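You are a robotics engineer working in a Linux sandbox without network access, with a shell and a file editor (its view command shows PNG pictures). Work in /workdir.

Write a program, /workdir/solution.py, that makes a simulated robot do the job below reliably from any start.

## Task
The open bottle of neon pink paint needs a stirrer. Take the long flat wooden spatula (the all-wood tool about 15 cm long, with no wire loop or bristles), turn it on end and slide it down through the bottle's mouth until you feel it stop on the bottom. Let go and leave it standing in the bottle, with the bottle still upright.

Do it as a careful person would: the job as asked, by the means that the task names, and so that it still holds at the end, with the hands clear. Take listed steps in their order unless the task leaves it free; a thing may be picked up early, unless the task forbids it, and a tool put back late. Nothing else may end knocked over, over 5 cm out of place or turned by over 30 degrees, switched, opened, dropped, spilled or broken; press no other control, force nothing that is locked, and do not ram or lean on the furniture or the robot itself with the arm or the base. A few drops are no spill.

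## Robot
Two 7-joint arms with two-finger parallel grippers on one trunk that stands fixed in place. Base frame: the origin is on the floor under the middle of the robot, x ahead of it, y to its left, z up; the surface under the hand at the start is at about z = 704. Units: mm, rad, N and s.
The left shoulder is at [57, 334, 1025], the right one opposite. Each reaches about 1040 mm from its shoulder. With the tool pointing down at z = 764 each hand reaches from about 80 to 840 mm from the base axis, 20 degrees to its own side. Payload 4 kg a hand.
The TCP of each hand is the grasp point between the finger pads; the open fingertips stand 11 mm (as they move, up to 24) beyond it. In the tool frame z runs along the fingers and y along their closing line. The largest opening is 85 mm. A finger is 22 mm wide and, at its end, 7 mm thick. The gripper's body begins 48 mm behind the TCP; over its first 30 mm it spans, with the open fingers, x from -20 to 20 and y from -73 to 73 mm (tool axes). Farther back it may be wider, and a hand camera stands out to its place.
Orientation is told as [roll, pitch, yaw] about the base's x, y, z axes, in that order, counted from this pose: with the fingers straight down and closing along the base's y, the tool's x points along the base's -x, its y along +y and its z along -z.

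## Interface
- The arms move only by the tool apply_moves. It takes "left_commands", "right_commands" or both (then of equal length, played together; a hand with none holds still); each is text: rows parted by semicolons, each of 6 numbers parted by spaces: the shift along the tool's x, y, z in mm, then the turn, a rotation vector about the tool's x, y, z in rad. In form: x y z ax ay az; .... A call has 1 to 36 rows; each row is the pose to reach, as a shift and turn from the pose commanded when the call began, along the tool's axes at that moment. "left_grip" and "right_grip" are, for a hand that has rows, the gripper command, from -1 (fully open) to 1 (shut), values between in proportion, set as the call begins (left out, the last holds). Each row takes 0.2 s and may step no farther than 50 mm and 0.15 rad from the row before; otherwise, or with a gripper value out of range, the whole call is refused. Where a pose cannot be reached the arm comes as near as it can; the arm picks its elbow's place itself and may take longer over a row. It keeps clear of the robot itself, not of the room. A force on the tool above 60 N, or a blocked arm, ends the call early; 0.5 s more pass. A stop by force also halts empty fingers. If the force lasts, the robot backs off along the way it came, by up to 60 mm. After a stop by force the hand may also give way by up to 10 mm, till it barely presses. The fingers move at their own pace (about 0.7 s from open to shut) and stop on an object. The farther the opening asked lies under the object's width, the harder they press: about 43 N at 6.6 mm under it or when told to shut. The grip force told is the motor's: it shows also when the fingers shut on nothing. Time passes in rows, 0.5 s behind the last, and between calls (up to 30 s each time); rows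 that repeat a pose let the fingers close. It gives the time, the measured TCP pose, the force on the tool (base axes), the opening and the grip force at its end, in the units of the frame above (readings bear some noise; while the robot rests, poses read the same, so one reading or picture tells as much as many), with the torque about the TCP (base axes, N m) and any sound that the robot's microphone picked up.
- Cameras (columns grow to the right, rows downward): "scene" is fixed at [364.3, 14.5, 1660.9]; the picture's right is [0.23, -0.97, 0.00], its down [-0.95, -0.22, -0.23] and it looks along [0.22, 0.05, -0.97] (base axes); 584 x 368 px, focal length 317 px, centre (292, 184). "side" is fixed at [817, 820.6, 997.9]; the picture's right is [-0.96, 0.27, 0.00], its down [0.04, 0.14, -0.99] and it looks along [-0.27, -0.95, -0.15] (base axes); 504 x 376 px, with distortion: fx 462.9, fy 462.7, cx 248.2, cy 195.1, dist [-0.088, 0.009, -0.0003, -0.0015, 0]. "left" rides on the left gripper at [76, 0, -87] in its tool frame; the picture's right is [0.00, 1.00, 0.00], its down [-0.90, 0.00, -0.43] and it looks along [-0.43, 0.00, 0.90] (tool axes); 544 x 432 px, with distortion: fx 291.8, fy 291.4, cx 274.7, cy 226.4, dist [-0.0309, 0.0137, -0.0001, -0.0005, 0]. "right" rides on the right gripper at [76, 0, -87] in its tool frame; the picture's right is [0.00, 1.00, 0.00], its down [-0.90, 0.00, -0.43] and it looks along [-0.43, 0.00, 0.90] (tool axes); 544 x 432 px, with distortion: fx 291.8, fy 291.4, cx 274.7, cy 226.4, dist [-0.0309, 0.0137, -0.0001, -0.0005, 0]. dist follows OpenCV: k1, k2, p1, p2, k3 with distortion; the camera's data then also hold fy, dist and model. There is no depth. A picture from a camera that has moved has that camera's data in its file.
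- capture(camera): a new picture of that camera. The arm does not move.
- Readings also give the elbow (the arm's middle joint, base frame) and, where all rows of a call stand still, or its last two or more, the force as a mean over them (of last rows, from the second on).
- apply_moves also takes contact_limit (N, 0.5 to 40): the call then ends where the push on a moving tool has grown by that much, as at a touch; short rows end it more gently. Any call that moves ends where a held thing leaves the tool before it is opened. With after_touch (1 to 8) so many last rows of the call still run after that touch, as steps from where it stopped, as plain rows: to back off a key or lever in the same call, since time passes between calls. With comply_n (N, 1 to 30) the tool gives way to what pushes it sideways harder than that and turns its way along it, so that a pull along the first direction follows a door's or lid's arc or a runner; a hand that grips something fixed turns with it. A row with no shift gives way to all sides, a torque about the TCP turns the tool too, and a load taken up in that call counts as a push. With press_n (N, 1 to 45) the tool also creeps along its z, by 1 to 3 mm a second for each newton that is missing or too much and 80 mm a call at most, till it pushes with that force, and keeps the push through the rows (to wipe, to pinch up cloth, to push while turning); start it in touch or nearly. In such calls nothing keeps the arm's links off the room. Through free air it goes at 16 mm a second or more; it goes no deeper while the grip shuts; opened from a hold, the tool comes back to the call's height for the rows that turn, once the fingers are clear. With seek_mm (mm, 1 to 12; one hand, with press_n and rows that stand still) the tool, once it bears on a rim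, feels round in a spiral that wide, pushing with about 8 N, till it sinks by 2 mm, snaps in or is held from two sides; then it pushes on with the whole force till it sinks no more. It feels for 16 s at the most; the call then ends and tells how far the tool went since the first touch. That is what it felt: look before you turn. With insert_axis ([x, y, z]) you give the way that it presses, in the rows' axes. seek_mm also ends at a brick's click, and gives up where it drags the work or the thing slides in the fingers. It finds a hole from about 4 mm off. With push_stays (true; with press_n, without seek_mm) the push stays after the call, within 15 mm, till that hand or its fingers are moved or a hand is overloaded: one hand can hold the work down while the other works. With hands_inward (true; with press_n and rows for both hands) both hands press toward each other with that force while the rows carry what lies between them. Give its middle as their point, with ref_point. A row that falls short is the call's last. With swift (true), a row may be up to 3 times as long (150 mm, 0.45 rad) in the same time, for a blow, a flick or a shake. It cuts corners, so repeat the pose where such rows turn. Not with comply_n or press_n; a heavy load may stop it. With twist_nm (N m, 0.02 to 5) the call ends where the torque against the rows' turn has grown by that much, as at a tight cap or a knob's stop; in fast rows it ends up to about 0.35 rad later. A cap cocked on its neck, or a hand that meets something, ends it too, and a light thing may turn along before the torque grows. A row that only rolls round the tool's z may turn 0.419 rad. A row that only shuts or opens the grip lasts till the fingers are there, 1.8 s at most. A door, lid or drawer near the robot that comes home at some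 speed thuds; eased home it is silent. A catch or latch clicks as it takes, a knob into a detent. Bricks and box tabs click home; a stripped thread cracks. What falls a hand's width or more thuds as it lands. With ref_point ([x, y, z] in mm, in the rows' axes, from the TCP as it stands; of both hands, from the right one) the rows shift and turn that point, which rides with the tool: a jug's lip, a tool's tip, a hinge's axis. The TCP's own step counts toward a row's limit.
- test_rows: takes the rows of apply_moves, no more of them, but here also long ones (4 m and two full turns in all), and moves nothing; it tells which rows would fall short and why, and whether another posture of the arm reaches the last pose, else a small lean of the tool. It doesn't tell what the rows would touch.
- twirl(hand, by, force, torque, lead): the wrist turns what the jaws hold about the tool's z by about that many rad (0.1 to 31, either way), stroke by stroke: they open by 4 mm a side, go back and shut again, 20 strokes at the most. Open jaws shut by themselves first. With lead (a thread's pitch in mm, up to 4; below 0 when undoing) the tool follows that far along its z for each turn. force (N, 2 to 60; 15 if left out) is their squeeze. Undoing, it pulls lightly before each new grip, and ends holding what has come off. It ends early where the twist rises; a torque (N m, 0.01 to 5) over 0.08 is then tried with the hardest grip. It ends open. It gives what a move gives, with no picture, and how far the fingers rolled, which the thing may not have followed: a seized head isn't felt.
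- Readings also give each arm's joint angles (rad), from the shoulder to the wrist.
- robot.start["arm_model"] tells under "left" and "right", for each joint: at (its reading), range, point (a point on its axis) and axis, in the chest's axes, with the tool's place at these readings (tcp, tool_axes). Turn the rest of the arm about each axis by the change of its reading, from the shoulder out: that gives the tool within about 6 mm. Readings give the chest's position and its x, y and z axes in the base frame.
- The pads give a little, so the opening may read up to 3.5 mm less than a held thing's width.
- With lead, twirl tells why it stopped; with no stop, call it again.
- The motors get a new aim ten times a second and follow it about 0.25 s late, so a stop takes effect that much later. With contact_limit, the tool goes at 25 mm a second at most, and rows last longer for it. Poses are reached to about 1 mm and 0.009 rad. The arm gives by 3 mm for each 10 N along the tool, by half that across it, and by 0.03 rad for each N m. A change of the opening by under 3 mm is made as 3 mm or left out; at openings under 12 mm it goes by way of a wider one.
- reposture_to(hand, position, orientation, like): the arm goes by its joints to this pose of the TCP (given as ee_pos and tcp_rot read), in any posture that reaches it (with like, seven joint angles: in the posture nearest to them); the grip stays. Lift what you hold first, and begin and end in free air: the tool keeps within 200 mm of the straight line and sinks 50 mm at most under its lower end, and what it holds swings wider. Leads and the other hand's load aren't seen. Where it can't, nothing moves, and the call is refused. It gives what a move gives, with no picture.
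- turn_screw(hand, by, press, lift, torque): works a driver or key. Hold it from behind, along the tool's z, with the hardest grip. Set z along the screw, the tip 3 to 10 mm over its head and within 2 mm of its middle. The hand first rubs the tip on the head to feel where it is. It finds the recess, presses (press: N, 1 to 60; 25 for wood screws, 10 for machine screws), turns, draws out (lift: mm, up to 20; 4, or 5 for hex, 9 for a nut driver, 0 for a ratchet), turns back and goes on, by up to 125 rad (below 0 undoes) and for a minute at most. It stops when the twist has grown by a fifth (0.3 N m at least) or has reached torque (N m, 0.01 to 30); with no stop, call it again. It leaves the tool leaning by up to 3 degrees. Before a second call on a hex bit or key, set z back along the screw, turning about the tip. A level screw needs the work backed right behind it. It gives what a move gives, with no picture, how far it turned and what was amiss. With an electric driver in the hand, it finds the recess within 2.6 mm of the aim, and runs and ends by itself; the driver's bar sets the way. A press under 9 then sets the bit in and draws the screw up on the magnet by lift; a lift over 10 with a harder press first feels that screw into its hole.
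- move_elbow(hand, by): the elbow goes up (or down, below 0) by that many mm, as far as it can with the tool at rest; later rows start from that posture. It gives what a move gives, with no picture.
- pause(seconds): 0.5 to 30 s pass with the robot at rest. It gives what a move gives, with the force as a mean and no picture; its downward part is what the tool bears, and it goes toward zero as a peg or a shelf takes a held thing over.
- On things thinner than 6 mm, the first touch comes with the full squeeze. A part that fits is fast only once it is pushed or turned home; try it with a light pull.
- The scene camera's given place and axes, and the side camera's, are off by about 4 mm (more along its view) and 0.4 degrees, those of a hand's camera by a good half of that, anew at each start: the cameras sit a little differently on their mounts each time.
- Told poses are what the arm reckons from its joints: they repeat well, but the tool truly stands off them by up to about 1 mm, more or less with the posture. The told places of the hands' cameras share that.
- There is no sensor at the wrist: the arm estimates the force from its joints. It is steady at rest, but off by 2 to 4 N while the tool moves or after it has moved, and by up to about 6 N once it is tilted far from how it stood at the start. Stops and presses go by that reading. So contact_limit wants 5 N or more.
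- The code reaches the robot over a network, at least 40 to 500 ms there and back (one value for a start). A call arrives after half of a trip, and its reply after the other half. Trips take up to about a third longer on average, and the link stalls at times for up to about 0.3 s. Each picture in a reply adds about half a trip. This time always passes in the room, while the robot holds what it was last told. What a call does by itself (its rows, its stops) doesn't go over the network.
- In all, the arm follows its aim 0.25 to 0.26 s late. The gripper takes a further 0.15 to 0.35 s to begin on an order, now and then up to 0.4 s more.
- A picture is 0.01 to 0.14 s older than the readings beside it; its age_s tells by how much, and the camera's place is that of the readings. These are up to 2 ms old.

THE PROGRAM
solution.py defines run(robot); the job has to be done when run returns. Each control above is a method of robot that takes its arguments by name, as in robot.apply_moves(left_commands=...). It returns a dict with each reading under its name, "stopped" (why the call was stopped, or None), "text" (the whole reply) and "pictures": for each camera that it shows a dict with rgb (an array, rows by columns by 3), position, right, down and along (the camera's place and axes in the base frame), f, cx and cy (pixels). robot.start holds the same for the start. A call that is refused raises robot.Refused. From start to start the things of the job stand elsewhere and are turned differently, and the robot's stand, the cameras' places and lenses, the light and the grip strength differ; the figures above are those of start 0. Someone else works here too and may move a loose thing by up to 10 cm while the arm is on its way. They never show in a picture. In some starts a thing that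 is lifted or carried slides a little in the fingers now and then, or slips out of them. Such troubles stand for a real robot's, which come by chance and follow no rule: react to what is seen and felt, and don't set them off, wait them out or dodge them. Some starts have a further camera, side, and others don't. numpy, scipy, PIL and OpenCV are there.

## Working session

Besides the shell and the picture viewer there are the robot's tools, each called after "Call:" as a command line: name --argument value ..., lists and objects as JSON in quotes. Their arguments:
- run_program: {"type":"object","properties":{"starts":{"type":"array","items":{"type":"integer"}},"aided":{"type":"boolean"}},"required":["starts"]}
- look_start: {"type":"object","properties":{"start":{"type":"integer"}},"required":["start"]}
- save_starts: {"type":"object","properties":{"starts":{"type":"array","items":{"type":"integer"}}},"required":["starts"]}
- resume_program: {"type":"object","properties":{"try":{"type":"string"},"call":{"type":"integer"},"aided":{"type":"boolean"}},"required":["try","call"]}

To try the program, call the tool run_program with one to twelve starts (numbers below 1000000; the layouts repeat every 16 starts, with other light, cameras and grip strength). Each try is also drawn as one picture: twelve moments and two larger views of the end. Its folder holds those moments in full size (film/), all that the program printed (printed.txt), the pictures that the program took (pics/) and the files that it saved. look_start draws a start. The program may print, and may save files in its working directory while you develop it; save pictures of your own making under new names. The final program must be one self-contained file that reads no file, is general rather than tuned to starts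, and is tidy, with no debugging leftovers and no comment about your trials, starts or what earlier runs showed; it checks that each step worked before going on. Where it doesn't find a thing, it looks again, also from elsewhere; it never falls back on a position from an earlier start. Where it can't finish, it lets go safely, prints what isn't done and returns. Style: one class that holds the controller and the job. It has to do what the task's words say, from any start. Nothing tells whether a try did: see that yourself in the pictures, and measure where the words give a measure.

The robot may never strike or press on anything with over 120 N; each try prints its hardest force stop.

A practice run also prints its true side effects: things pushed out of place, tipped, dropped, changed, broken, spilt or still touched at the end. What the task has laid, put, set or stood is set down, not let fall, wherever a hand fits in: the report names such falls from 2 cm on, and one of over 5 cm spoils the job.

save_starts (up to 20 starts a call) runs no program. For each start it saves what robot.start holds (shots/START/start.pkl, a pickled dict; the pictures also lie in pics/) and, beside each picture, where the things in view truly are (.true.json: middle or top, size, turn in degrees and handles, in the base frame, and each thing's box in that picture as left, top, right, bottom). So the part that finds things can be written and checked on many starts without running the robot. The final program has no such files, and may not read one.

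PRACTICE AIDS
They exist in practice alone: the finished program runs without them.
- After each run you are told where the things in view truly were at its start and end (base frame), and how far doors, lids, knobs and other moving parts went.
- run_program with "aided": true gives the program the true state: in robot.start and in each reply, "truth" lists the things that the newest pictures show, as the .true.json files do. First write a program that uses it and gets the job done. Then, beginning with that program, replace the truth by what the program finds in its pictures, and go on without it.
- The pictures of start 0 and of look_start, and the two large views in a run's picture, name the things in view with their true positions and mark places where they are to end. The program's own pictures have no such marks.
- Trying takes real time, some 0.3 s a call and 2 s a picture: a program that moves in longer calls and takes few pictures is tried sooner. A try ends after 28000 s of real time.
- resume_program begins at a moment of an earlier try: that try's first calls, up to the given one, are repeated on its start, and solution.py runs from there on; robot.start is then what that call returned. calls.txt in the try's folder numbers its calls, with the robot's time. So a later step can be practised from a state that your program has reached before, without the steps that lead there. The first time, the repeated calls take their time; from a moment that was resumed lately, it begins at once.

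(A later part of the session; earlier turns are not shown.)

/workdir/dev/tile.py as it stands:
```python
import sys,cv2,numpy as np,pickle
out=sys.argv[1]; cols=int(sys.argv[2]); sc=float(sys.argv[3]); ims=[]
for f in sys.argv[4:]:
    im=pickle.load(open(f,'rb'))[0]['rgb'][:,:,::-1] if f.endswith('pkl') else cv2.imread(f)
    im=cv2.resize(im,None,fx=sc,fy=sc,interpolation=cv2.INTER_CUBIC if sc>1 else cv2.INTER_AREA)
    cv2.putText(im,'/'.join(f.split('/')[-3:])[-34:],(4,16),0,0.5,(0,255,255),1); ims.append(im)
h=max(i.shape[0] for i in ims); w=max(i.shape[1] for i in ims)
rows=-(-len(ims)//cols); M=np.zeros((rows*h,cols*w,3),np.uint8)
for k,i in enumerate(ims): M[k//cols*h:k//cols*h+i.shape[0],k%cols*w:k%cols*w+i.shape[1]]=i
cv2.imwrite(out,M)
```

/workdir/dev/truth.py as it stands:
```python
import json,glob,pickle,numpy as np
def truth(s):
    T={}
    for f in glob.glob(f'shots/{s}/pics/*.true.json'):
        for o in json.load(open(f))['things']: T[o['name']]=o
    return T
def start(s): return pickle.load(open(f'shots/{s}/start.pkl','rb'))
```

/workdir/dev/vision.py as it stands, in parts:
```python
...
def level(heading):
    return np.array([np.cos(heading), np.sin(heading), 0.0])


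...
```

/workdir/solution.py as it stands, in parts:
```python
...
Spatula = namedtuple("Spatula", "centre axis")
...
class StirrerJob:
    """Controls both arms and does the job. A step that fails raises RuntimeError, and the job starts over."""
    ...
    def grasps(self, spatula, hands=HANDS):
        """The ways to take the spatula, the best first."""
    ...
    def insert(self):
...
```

View /workdir/runs/007_start0/film.png

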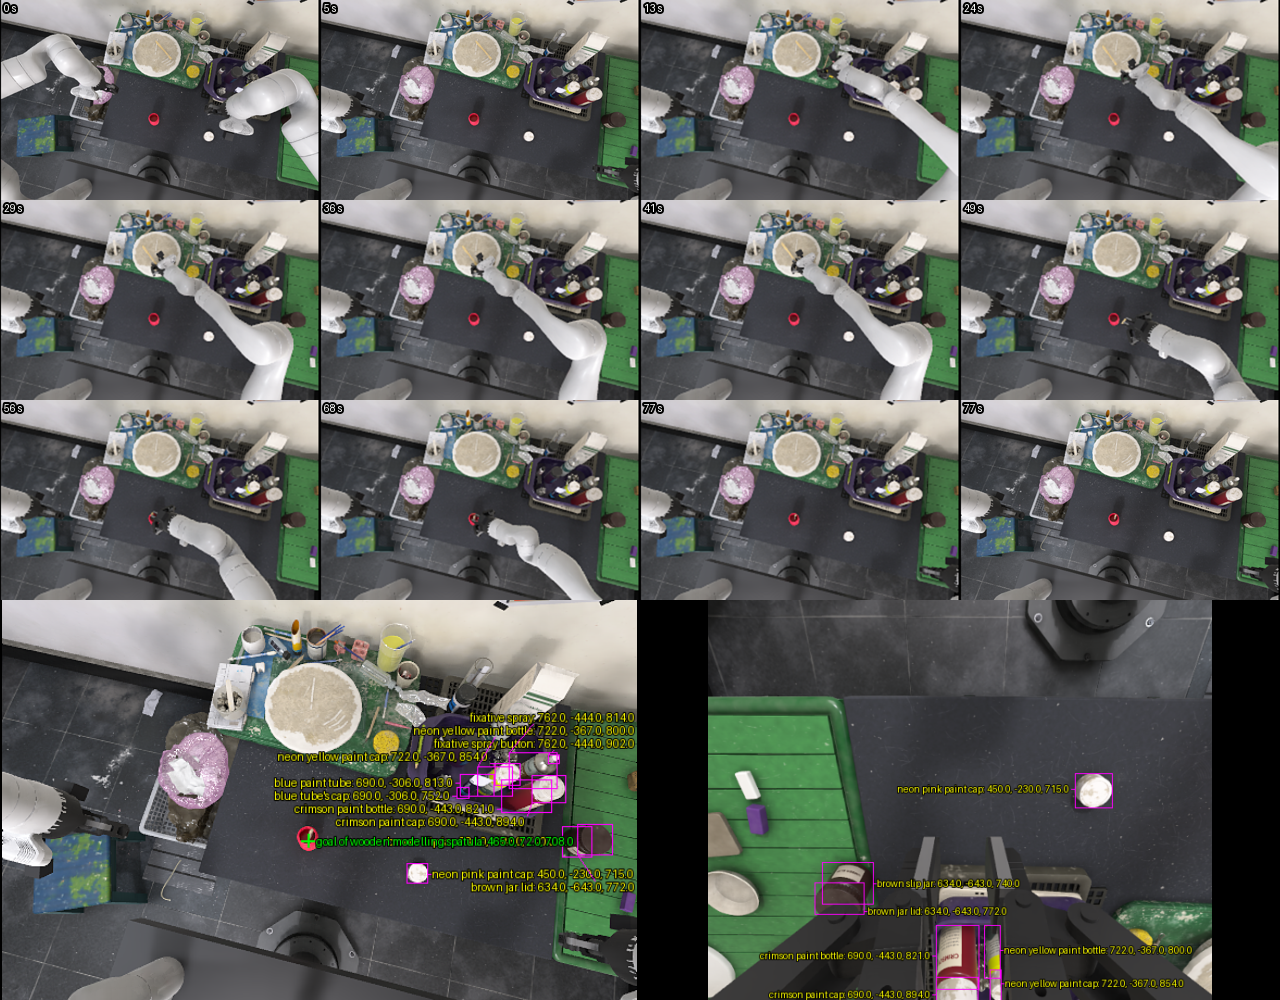

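```bash
cd /workdir && ls runs/007_start6/pics runs/007_start0/pics; python3 dev/tile.py dev/t.png 2 1.2 runs/007_start6/pics/*right.png runs/007_start6/pics/*side.png; cat runs/007_start0/printed.txt
```

```text
runs/007_start0/pics:
000_left.json
000_left.png
000_right.json
000_right.png
000_scene.json
000_scene.png
000_side.json
000_side.png
003_scene.json
003_scene.png
008_right.json
008_right.png
011_right.json
011_right.png
017_right.json
017_right.png
019_right.json
019_right.png
028_right.json
028_right.png
032_right.json
032_right.png
034_right.json
034_right.png
038_right.json
038_right.png
042_right.json
042_right.png
047_right.json
047_right.png

runs/007_start6/pics:
000_left.json
000_left.png
000_right.json
000_right.png
000_scene.json
000_scene.png
000_side.json
000_side.png
003_scene.json
003_scene.png
008_right.json
008_right.png
011_right.json
011_right.png
018_right.json
018_right.png
019_scene.json
019_scene.png
020_side.json
020_side.png
021_left.json
021_left.png
022_right.json
022_right.png
   t 2.1 left corner [ 379.9  434.8 1003.9] F [1.4, -1.9, 0.1] open 85.2 0.1 q [-1.431, 0.571, -1.676, 1.822, 0.576, 1.41, 2.777]  
   t 5.0 right corner [ 379.8 -435.5 1004.7] F [-0.3, 1.3, -1.5] open 85.2 0.0 q [-1.443, 0.344, -1.429, 1.82, 0.354, 1.285, 3.063]  
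   bottle [(0.81, array([466. ,  70.7, 704. ]))]
   plate [825. 145. 780.]
   stick 0.03 [851.3 109.5 786. ]
   stick 0.024 [1037.2  246.   786. ]
   t 13.0 right corner [761.   -8.4 848.8] F [1.0, 0.2, 2.6] open 85.2 0.1 q [-0.133, 1.037, -0.702, 1.389, -0.112, 0.176, 0.946]  
   t 15.5 right corner [760.6  -8.6 849.1] F [0.2, 0.5, 2.3] open 36.4 0.1 q [-0.133, 1.035, -0.702, 1.391, -0.112, 0.176, 0.944]  
   stick 0.043 [853.8 112.7 786. ]
   stick 0.016 [1011.9  234.1  786. ]
   lying [(0.462, array([850.9, 110.2, 790.7]), 51.1), (0.421, array([847.7, 106.2, 789.6]), -128.8)]
   grasp ('right', True, 10.5, np.float64(0.8726646259971648))
   t 18.7 right corner [809.9  60.2 799.6] F [0.5, 0.5, 0.4] open 36.4 0.1 q [0.068, 1.196, -0.593, 1.098, -0.113, 0.225, 0.885]  
   stick 0.047 [804.9 175.8 790.7]
   lying [(0.499, array([804.8, 177. , 792.4]), 47.6), (0.447, array([799.9, 169.5, 795. ]), -132.6)]
   t 21.4 right corner [757.   -6.4 856.7] F [2.2, 0.3, 1.2] open 36.4 0.0 q [-0.124, 1.012, -0.693, 1.41, -0.108, 0.161, 0.911]  
   t 23.8 right corner [705.1  67.4 857.9] F [0.6, 0.3, 2.1] open 36.4 0.1 q [0.113, 0.906, -0.534, 1.55, -0.204, -0.037, 0.754]  
   t 25.6 right corner [705.1  67.2 857.8] F [0.5, 0.2, 1.8] open 36.4 0.1 q [0.113, 0.906, -0.534, 1.55, -0.204, -0.037, 0.754]  
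   stick 0.045 [799.2 176.7 792.4]
   lying [(0.44, array([800.4, 177.9, 793.7]), 47.8), (0.398, array([796.3, 173.3, 793.9]), -132.1)]
   grasp ('right', True, 10.5, np.float64(0.8726646259971648))
   t 28.7 right corner [757.6 130.  802.1] F [0.6, 1.3, 0.3] open 36.4 0.1 q [0.265, 1.103, -0.438, 1.244, -0.211, 0.037, 0.731]  
   stick 0.045 [800.4 177.9 793.7]
   lying [(0.525, array([803.6, 181.6, 787.7]), 47.7), (0.47, array([799.3, 176.9, 786.9]), -132.1)]
   t 30.7 right corner [759.6 134.7 790.5] F [0.6, -0.3, 1.9] open 36.4 0.0 q [0.283, 1.126, -0.426, 1.225, -0.209, 0.028, 0.73]  
   t 35.5 right corner [760.6 133.6 779.4] F [0.4, -0.6, 1.4] open 36.4 0.4 q [0.267, 1.154, -0.452, 1.223, -0.194, 0.007, 0.738] stopped in row 19 (right hand): the force on the tool changed by as much as was asked; the commanded pose now lies on the row's line, as far along as the tool got 
stopped in row 19 (right hand): the force on the tool changed by as much as was asked; the commanded pose now lies on the row's line, as far along as the tool got
   t 36.6 right corner [760.  133.7 780.2] F [-0.7, 0.0, 0.1] open 36.4 0.1 q [0.267, 1.152, -0.452, 1.225, -0.194, 0.009, 0.738]  
   t 39.1 right corner [760.2 133.8 780.5] F [-0.5, -0.1, 0.2] open 12.0 42.3 q [0.265, 1.152, -0.452, 1.225, -0.194, 0.007, 0.738]  
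   t 40.8 right corner [759.8 134.4 810.7] F [0.0, 2.4, 1.0] open 12.0 42.9 q [0.279, 1.093, -0.424, 1.227, -0.208, 0.054, 0.712]  
   held 0.642 pitch, yaw deg [-1.  -0.4] aside 0.0
   t 49.2 right corner [446.9  18.6 998.5] F [-0.9, -0.8, 1.8] open 12.0 42.9 q [0.405, 0.216, -0.005, 2.014, -0.972, 0.613, -1.592]  
   held 0.727 pitch, yaw deg [1.5 0.2] aside 0.5
   bottle [(0.9, array([463.5,  66.8, 704. ]))]
   t 51.6 right corner [466.2  71.2 980.6] F [1.3, 0.3, 0.0] open 12.0 42.6 q [0.538, 0.328, 0.003, 1.89, -0.874, 0.543, -1.778]  
   held 0.712 pitch, yaw deg [1.6 0.3] aside -0.1
   bottle [(0.94, array([464.6,  71.2, 704. ]))]
   t 53.5 right corner [466.6  75.3 976.4] F [-1.1, -1.3, 2.2] open 12.0 42.6 q [0.553, 0.337, 0.005, 1.887, -0.864, 0.527, -1.794]  
   t 56.5 right corner [467.   76.2 947.1] F [-3.2, 1.7, 2.0] open 12.0 43.1 q [0.504, 0.391, -0.056, 1.925, -0.967, 0.461, -1.658]  
   held 0.691 pitch, yaw deg [1.9 0.5] aside 0.3
   bottle [(0.89, array([463.9,  68.5, 704. ]))]
   t 61.6 right corner [465.4  72.5 859.7] F [-1.2, -0.3, 0.9] open 12.0 42.5 q [0.297, 0.592, -0.339, 2.014, -1.414, 0.225, -1.1]  
   t 64.8 right corner [466.5  72.9 852.5] F [-0.1, -1.2, 3.7] open 12.0 42.9 q [0.272, 0.614, -0.379, 2.019, -1.513, 0.188, -0.993] stopped in row 11 (right hand): the force on the tool changed by as much as was asked; the commanded pose now lies on the row's line, as far along as the tool got 
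stopped in row 11 (right hand): the force on the tool changed by as much as was asked; the commanded pose now lies on the row's line, as far along as the tool got
   tip [463.7  70.5 713.2] True
   t 67.7 right corner [466.5  73.  852.5] F [-0.1, -1.1, 2.8] open 21.6 0.0 q [0.272, 0.614, -0.38, 2.019, -1.513, 0.19, -0.993]  
   t 69.2 right corner [466.1  72.3 864. ] F [-1.8, 0.1, -0.1] open 21.6 0.0 q [0.304, 0.578, -0.332, 2.016, -1.395, 0.225, -1.131]  
   t 71.4 right corner [447.1  20.7 935.6] F [1.0, 1.5, 3.0] open 21.6 0.0 q [0.33, 0.335, -0.141, 2.072, -1.07, 0.456, -1.459]  
   bottle [(0.93, array([463.8,  68.5, 704. ]))]
   mouth 0.278
   t 76.6 right corner [ 380.7 -436.9 1003.9] F [-0.8, 1.0, 0.7] open 21.6 0.0 q [0.098, 0.068, 0.468, 1.859, -0.033, 1.218, -2.758]  
The spatula stands in the bottle.
```

View /workdir/dev/t.png

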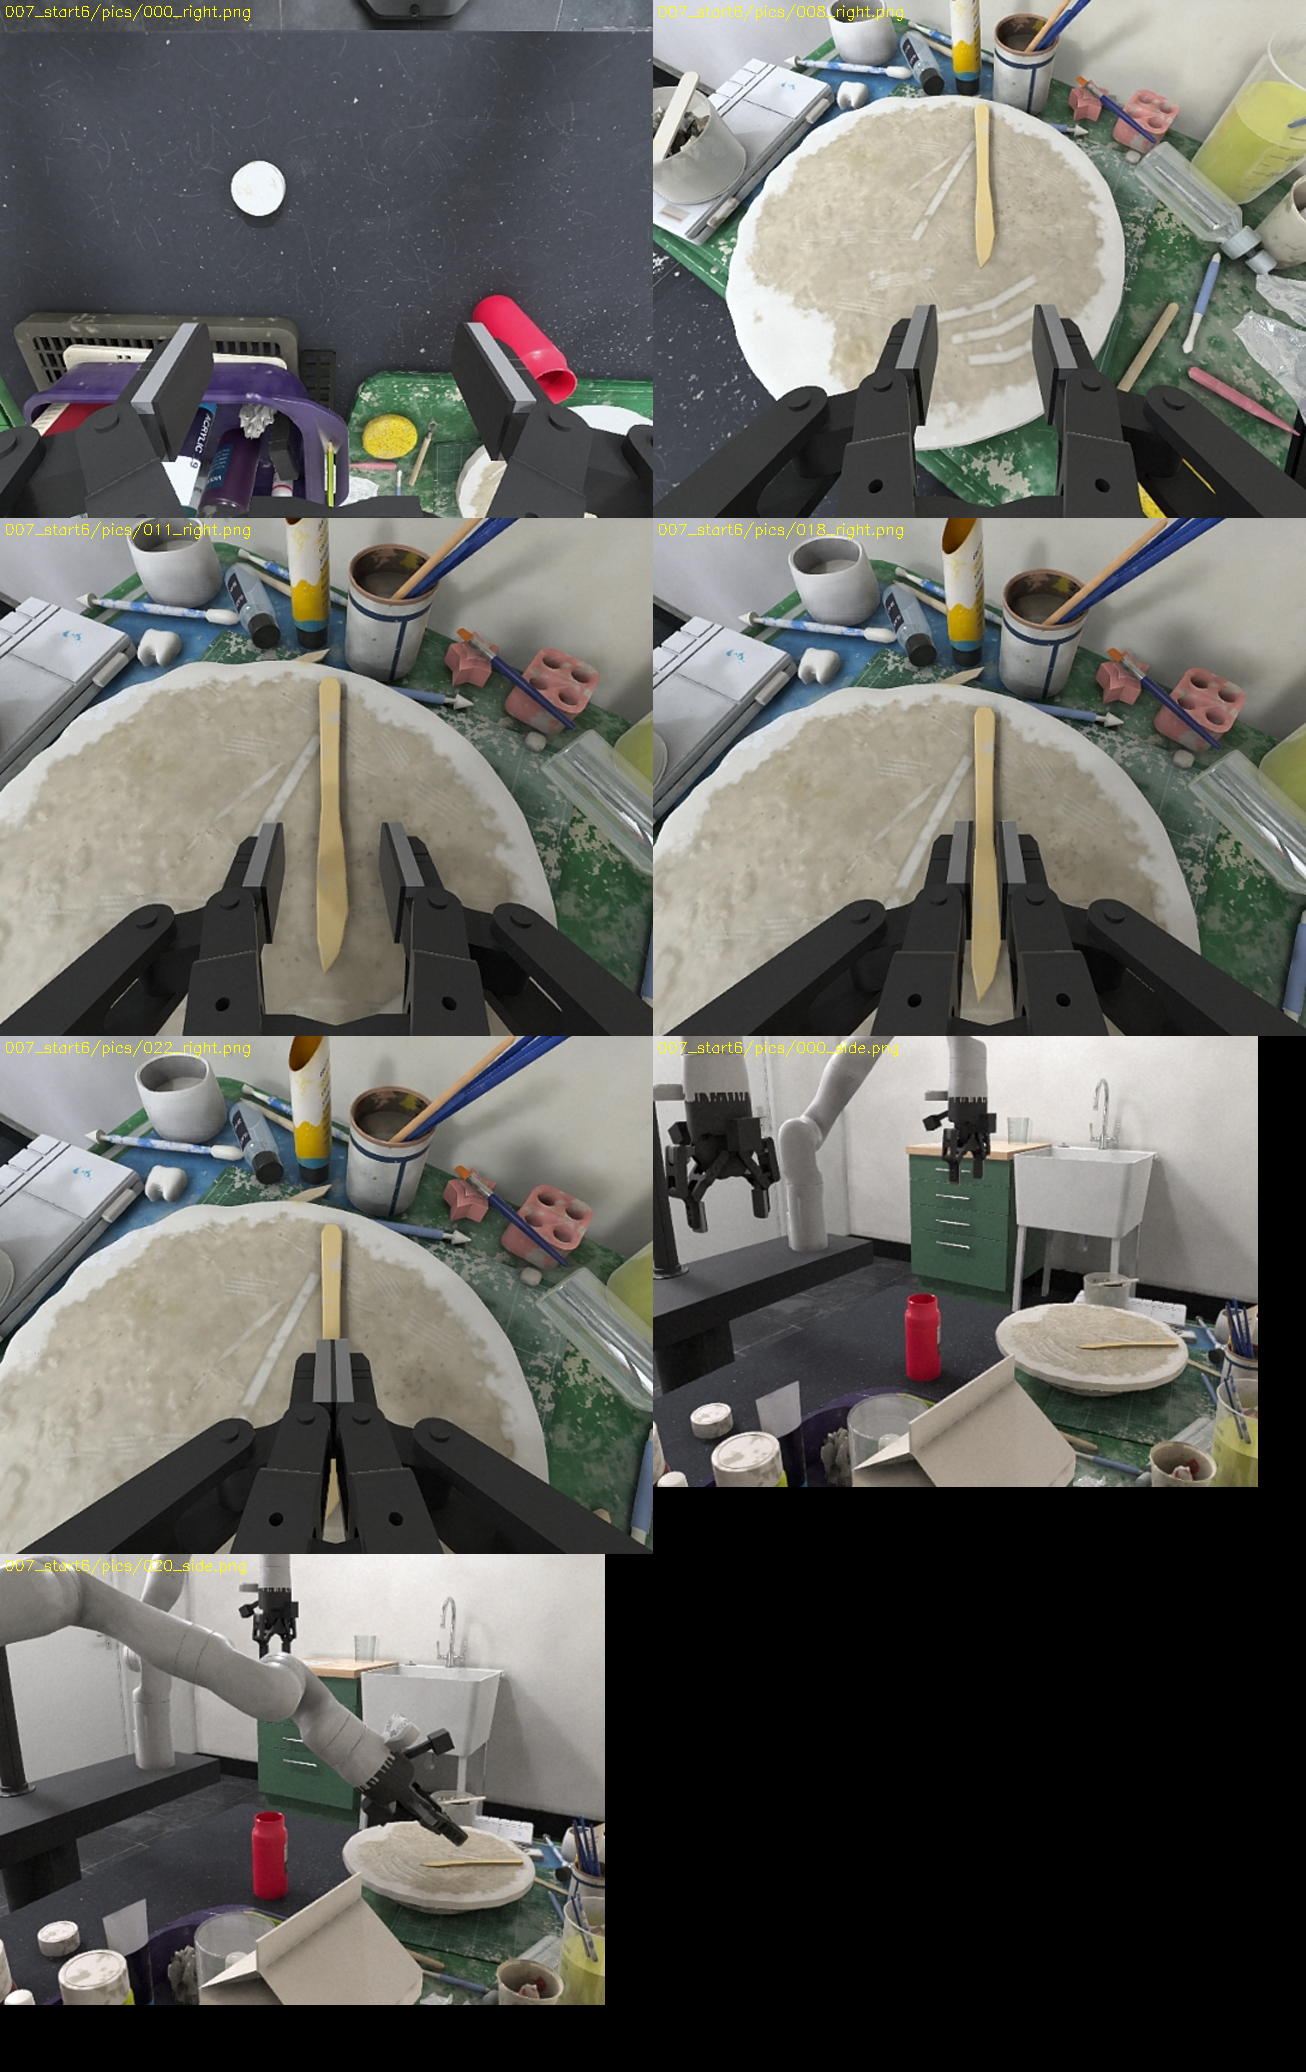

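```bash
cd /workdir && cat dev/lib.py | head -90; cat > dev/cover.py <<'EOF'
import sys; sys.path.insert(0,'.'); sys.path.insert(0,'dev')
import numpy as np, solution as S
from truth import *
class R: pass
r=R(); r.start=start(0)
job=S.StirrerJob(r)
print(job.shoulder)
for s in range(16):
    T=truth(s)
    sp=[v for k,v in T.items() if 'spatula' in k and 'goal' not in k][0]
    print(s,{k:v for k,v in sp.items() if k in('middle','top','turn','turn_deg','yaw')}, [ (k,v.get('middle',v.get('top'))) for k,v in T.items() if 'pink paint bottle' in k or 'turn' in k or 'wheel' in k])
print(sp)
EOF
python3 dev/cover.py
```

```text
import numpy as np, cv2
from scipy.spatial.transform import Rotation as Rot
R0=np.diag([-1.,1.,-1.])
def unit(v): v=np.asarray(v,float); return v/np.linalg.norm(v)
def rv(v): return Rot.from_rotvec(v).as_matrix()
def rpy2R(r): return Rot.from_euler('xyz',r).as_matrix()@R0
def R2rpy(R): return Rot.from_matrix(R@R0.T).as_euler('xyz')
class Kin:
    def __init__(s,start,hand):
        m=start['arm_model'][hand]
        A=np.array(start['chest axes']).T; c=np.array(start['chest position'])
        s.at=np.array(m['at']); s.rng=np.array(m['range'])
        s.pt=np.array(m['point'])@A.T+c; ax=np.array(m['axis'])@A.T; s.ax=ax/np.linalg.norm(ax,axis=1)[:,None]
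        s.tcp=A@np.array(m['tcp'])+c; s.R=A@np.array(m['tool_axes']).T
        s.K=np.array([[[0,-a[2],a[1]],[a[2],0,-a[0]],[-a[1],a[0],0]] for a in s.ax]); s.K2=s.K@s.K
    def fk(s,q):
        d=np.asarray(q)-s.at
        Rs=np.eye(3)+np.sin(d)[:,None,None]*s.K+(1-np.cos(d))[:,None,None]*s.K2
        R=np.eye(3); t=np.zeros(3); P=np.empty((7,3)); X=np.empty((7,3))
        for i in range(7):
            P[i]=R@s.pt[i]+t; X[i]=R@s.ax[i]
            R=R@Rs[i]; t=P[i]-R@s.pt[i]
        return R@s.tcp+t,R@s.R,P,X
    def ik(s,p,R,q,iters=60,margin=0.05):
        q=np.array(q,float)
        for _ in range(iters):
            pp,RR,P,X=s.fk(q)
            e=np.r_[(p-pp)/300,cv2.Rodrigues(R@RR.T)[0].ravel()]
            if np.abs(e).max()<1e-3: return q
            J=np.vstack([np.cross(X,pp-P).T/300,X.T])
            dq=J.T@np.linalg.solve(J@J.T+2e-3*np.eye(6),e)
            q=np.clip(q+dq/max(1,np.abs(dq).max()/0.4),s.rng[:,0]+margin,s.rng[:,1]-margin)
        return None
def grasp_R(s,theta,side,roll=0):
    """s: horizontal unit along long part; side=+1 camera on long part's side"""
    z=np.sin(theta)*s+np.cos(theta)*np.array([0,0,-1.])
    x=side*(np.cos(theta)*s+np.sin(theta)*np.array([0,0,1.]))
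    return rv(s*roll)@np.column_stack([x,np.cross(z,x),z])
class Cam:
    def __init__(s,p):
        s.rgb=p['rgb']; s.o=np.array(p['position'],float); s.R=np.array([p['right'],p['down'],p['along']],float)
        s.K=np.array([[p['f'],0,p['cx']],[0,p.get('fy',p['f']),p['cy']],[0,0,1.]]); s.d=np.array(p.get('dist',np.zeros(5)),float)
    def proj(s,P):
        P=np.asarray(P,float); c=(P-s.o)@s.R.T; x=c[...,0]/c[...,2]; y=c[...,1]/c[...,2]; r=x*x+y*y; k1,k2,p1,p2,k3=s.d
        g=1+r*(k1+r*(k2+r*k3))
        return np.stack([s.K[0,0]*(x*g+2*p1*x*y+p2*(r+2*x*x))+s.K[0,2],s.K[1,1]*(y*g+p1*(r+2*y*y)+2*p2*x*y)+s.K[1,2]],-1)
    def ray(s,uv):
        n=cv2.undistortPoints(np.asarray(uv,float).reshape(-1,1,2),s.K,s.d).reshape(-1,2)
        return np.c_[n,np.ones(len(n))]@s.R
    def onz(s,uv,z):
        r=s.ray(uv); return s.o+r*((z-s.o[2])/r[:,2])[:,None]
    def ortho(s,c,u,v,nu,nv,res):
        a,b=np.meshgrid((np.arange(nu)-(nu-1)/2)*res,(np.arange(nv)-(nv-1)/2)*res)
        m=s.proj(np.array(c)+a[...,None]*u+b[...,None]*v).astype(np.float32)
        return cv2.remap(s.rgb,m[...,0],m[...,1],cv2.INTER_CUBIC)
{'left': array([  56.96688,  334.3886 , 1024.8    ]), 'right': array([  58.93294, -335.31182, 1024.8    ])}
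0 {'yaw': -129.0} [('neon pink paint bottle', None)]
1 {'yaw': -157.0} [('neon pink paint bottle', None)]
2 {'yaw': 171.0} [('neon pink paint bottle', None)]
3 {'yaw': 42.0} [('neon pink paint bottle', None)]
4 {'yaw': 167.0} [('neon pink paint bottle', None)]
5 {'yaw': -69.0} [('neon pink paint bottle', None)]
6 {'yaw': 32.0} [('neon pink paint bottle', None)]
7 {'yaw': 2.0} [('neon pink paint bottle', None)]
8 {'yaw': -48.0} [('neon pink paint bottle', None)]
9 {'yaw': 22.0} []
10 {'yaw': -87.0} [('neon pink paint bottle', None)]
11 {'yaw': -54.0} [('neon pink paint bottle', None)]
12 {'yaw': -31.0} [('neon pink paint bottle', None)]
13 {'yaw': 73.0} [('neon pink paint bottle', None)]
14 {'yaw': 130.0} [('neon pink paint bottle', None)]
15 {'yaw': -170.0} [('neon pink paint bottle', None)]
{'name': 'wooden modelling spatula', 'centre': [806.0, 211.0, 783.0], 'size': [150.0, 14.0, 6.0], 'yaw': -170.0, 'tilt': 0, 'foot_top_z': [780.0, 786.0], 'box': [161, 342, 193, 402]}
```

```bash
cd /workdir && cat > dev/cover.py <<'EOF'
import sys; sys.path.insert(0,'.'); sys.path.insert(0,'dev')
import numpy as np, solution as S
from truth import *
class R: pass
r=R(); r.start=start(0)
job=S.StirrerJob(r)
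rng=np.random.default_rng(0)
for s in range(16):
    T=truth(s)
    print(s,[ (k[:12],v['centre'],v.get('yaw')) for k,v in T.items() if 'spatula' in k or 'pink paint bottle' in k or 'pink paint cap' in k])
for px in (778,828,878):
  for py in (97,147,197):
    job.plate=np.array([px,py,780.]); job.bottle=np.array([px-300,py-150,704.])
    n=0;bad=[];h=0
    for i in range(150):
        c=job.plate+np.sqrt(rng.random())*90*S.level(rng.random()*6.283)+[0,0,5]; a=rng.random()*6.283
        if max(np.linalg.norm((c+d*S.level(a)-job.plate)[:2]) for d in(-75,75))>150: continue
        n+=1
        g=job.grasps(S.Spatula(c,S.level(a)))
        if not g: bad.append((np.round(c[:2]-job.plate[:2]).tolist(),round(np.degrees(a))))
        elif g[0].by_handle:h+=1
    print(px,py,n,'handle',h,'bad',len(bad),bad[:6])
EOF
python3 dev/cover.py
```

```text
0 [('wooden model', [854.0, 115.0, 783.0], -129.0), ('neon pink pa', [465.0, 72.0, 766.0], -159.0), ('neon pink pa', [450.0, -230.0, 715.0], -90.0)]
1 [('wooden model', [864.0, 161.0, 783.0], -157.0), ('neon pink pa', [450.0, -180.0, 715.0], -90.0), ('neon pink pa', [368.0, -9.0, 766.0], -177.0)]
2 [('wooden model', [757.0, 109.0, 783.0], 171.0), ('neon pink pa', [482.0, -114.0, 766.0], 99.0), ('neon pink pa', [400.0, -280.0, 715.0], -90.0)]
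3 [('wooden model', [819.0, 263.0, 783.0], 42.0), ('neon pink pa', [478.0, 46.0, 766.0], 9.0), ('neon pink pa', [400.0, -180.0, 715.0], -90.0)]
4 [('wooden model', [805.0, 257.0, 783.0], 167.0), ('neon pink pa', [550.0, 107.0, 766.0], -96.0), ('neon pink pa', [450.0, -180.0, 715.0], -90.0)]
5 [('wooden model', [715.0, 154.0, 783.0], -69.0), ('neon pink pa', [604.0, -92.0, 766.0], -115.0), ('neon pink pa', [400.0, -230.0, 715.0], -90.0)]
6 [('wooden model', [936.0, 87.0, 783.0], 32.0), ('neon pink pa', [500.0, -280.0, 715.0], -90.0), ('neon pink pa', [653.0, -11.0, 766.0], 174.0)]
7 [('wooden model', [777.0, 207.0, 783.0], 2.0), ('neon pink pa', [536.0, 23.0, 766.0], -43.0), ('neon pink pa', [450.0, -230.0, 715.0], -90.0)]
8 [('wooden model', [744.0, 88.0, 783.0], -48.0), ('neon pink pa', [535.0, -138.0, 766.0], 159.0)]
9 [('wooden model', [815.0, 122.0, 783.0], 22.0), ('neon pink pa', [400.0, -230.0, 715.0], -90.0)]
10 [('wooden model', [783.0, 264.0, 783.0], -87.0), ('neon pink pa', [434.0, -96.0, 766.0], 27.0), ('neon pink pa', [450.0, -180.0, 715.0], -90.0)]
11 [('wooden model', [798.0, 215.0, 783.0], -54.0), ('neon pink pa', [375.0, -73.0, 766.0], -66.0)]
12 [('wooden model', [811.0, 113.0, 783.0], -31.0), ('neon pink pa', [450.0, -230.0, 715.0], -90.0), ('neon pink pa', [356.0, -15.0, 766.0], 104.0)]
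13 [('wooden model', [818.0, 130.0, 783.0], 73.0), ('neon pink pa', [407.0, 32.0, 766.0], 66.0), ('neon pink pa', [500.0, -280.0, 715.0], -90.0)]
14 [('wooden model', [805.0, 29.0, 783.0], 130.0), ('neon pink pa', [492.0, 64.0, 766.0], -148.0), ('neon pink pa', [450.0, -280.0, 715.0], -90.0)]
15 [('wooden model', [806.0, 211.0, 783.0], -170.0), ('neon pink pa', [450.0, -180.0, 715.0], -90.0), ('neon pink pa', [435.0, 100.0, 766.0], 63.0)]
778 97 129 handle 68 bad 6 [([81.0, 17.0], 263), ([71.0, -37.0], 96), ([62.0, -9.0], 279), ([79.0, -40.0], 269), ([68.0, 3.0], 278), ([67.0, 5.0], 257)]
778 147 134 handle 49 bad 11 [([79.0, -30.0], 94), ([39.0, -32.0], 96), ([46.0, -27.0], 271), ([58.0, 53.0], 89), ([80.0, 38.0], 281), ([30.0, 18.0], 265)]
778 197 130 handle 62 bad 7 [([63.0, 33.0], 277), ([78.0, 10.0], 85), ([75.0, -5.0], 253), ([74.0, -9.0], 272), ([67.0, -10.0], 282), ([21.0, 59.0], 97)]
828 97 127 handle 55 bad 16 [([66.0, 12.0], 75), ([86.0, 20.0], 293), ([1.0, -23.0], 82), ([83.0, 6.0], 70), ([1.0, 51.0], 279), ([49.0, 70.0], 107)]
828 147 135 handle 54 bad 12 [([-52.0, 57.0], 95), ([20.0, -37.0], 268), ([58.0, 11.0], 78), ([19.0, -11.0], 101), ([-31.0, 45.0], 94), ([26.0, 45.0], 260)]
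828 197 136 handle 57 bad 17 [([55.0, -18.0], 248), ([60.0, -0.0], 240), ([41.0, 47.0], 96), ([-11.0, -23.0], 99), ([58.0, -60.0], 243), ([36.0, -60.0], 76)]
878 97 136 handle 49 bad 31 [([21.0, 10.0], 92), ([11.0, -10.0], 103), ([-3.0, -13.0], 73), ([17.0, 43.0], 101), ([-9.0, 54.0], 75), ([34.0, -64.0], 279)]
878 147 126 handle 50 bad 26 [([10.0, -23.0], 86), ([-27.0, 33.0], 95), ([67.0, -1.0], 78), ([57.0, 20.0], 291), ([62.0, -31.0], 237), ([-68.0, 32.0], 88)]
878 197 137 handle 38 bad 45 [([11.0, 30.0], 294), ([43.0, 17.0], 61), ([44.0, -10.0], 237), ([62.0, 26.0], 297), ([47.0, 64.0], 118), ([-12.0, -46.0], 70)]
```

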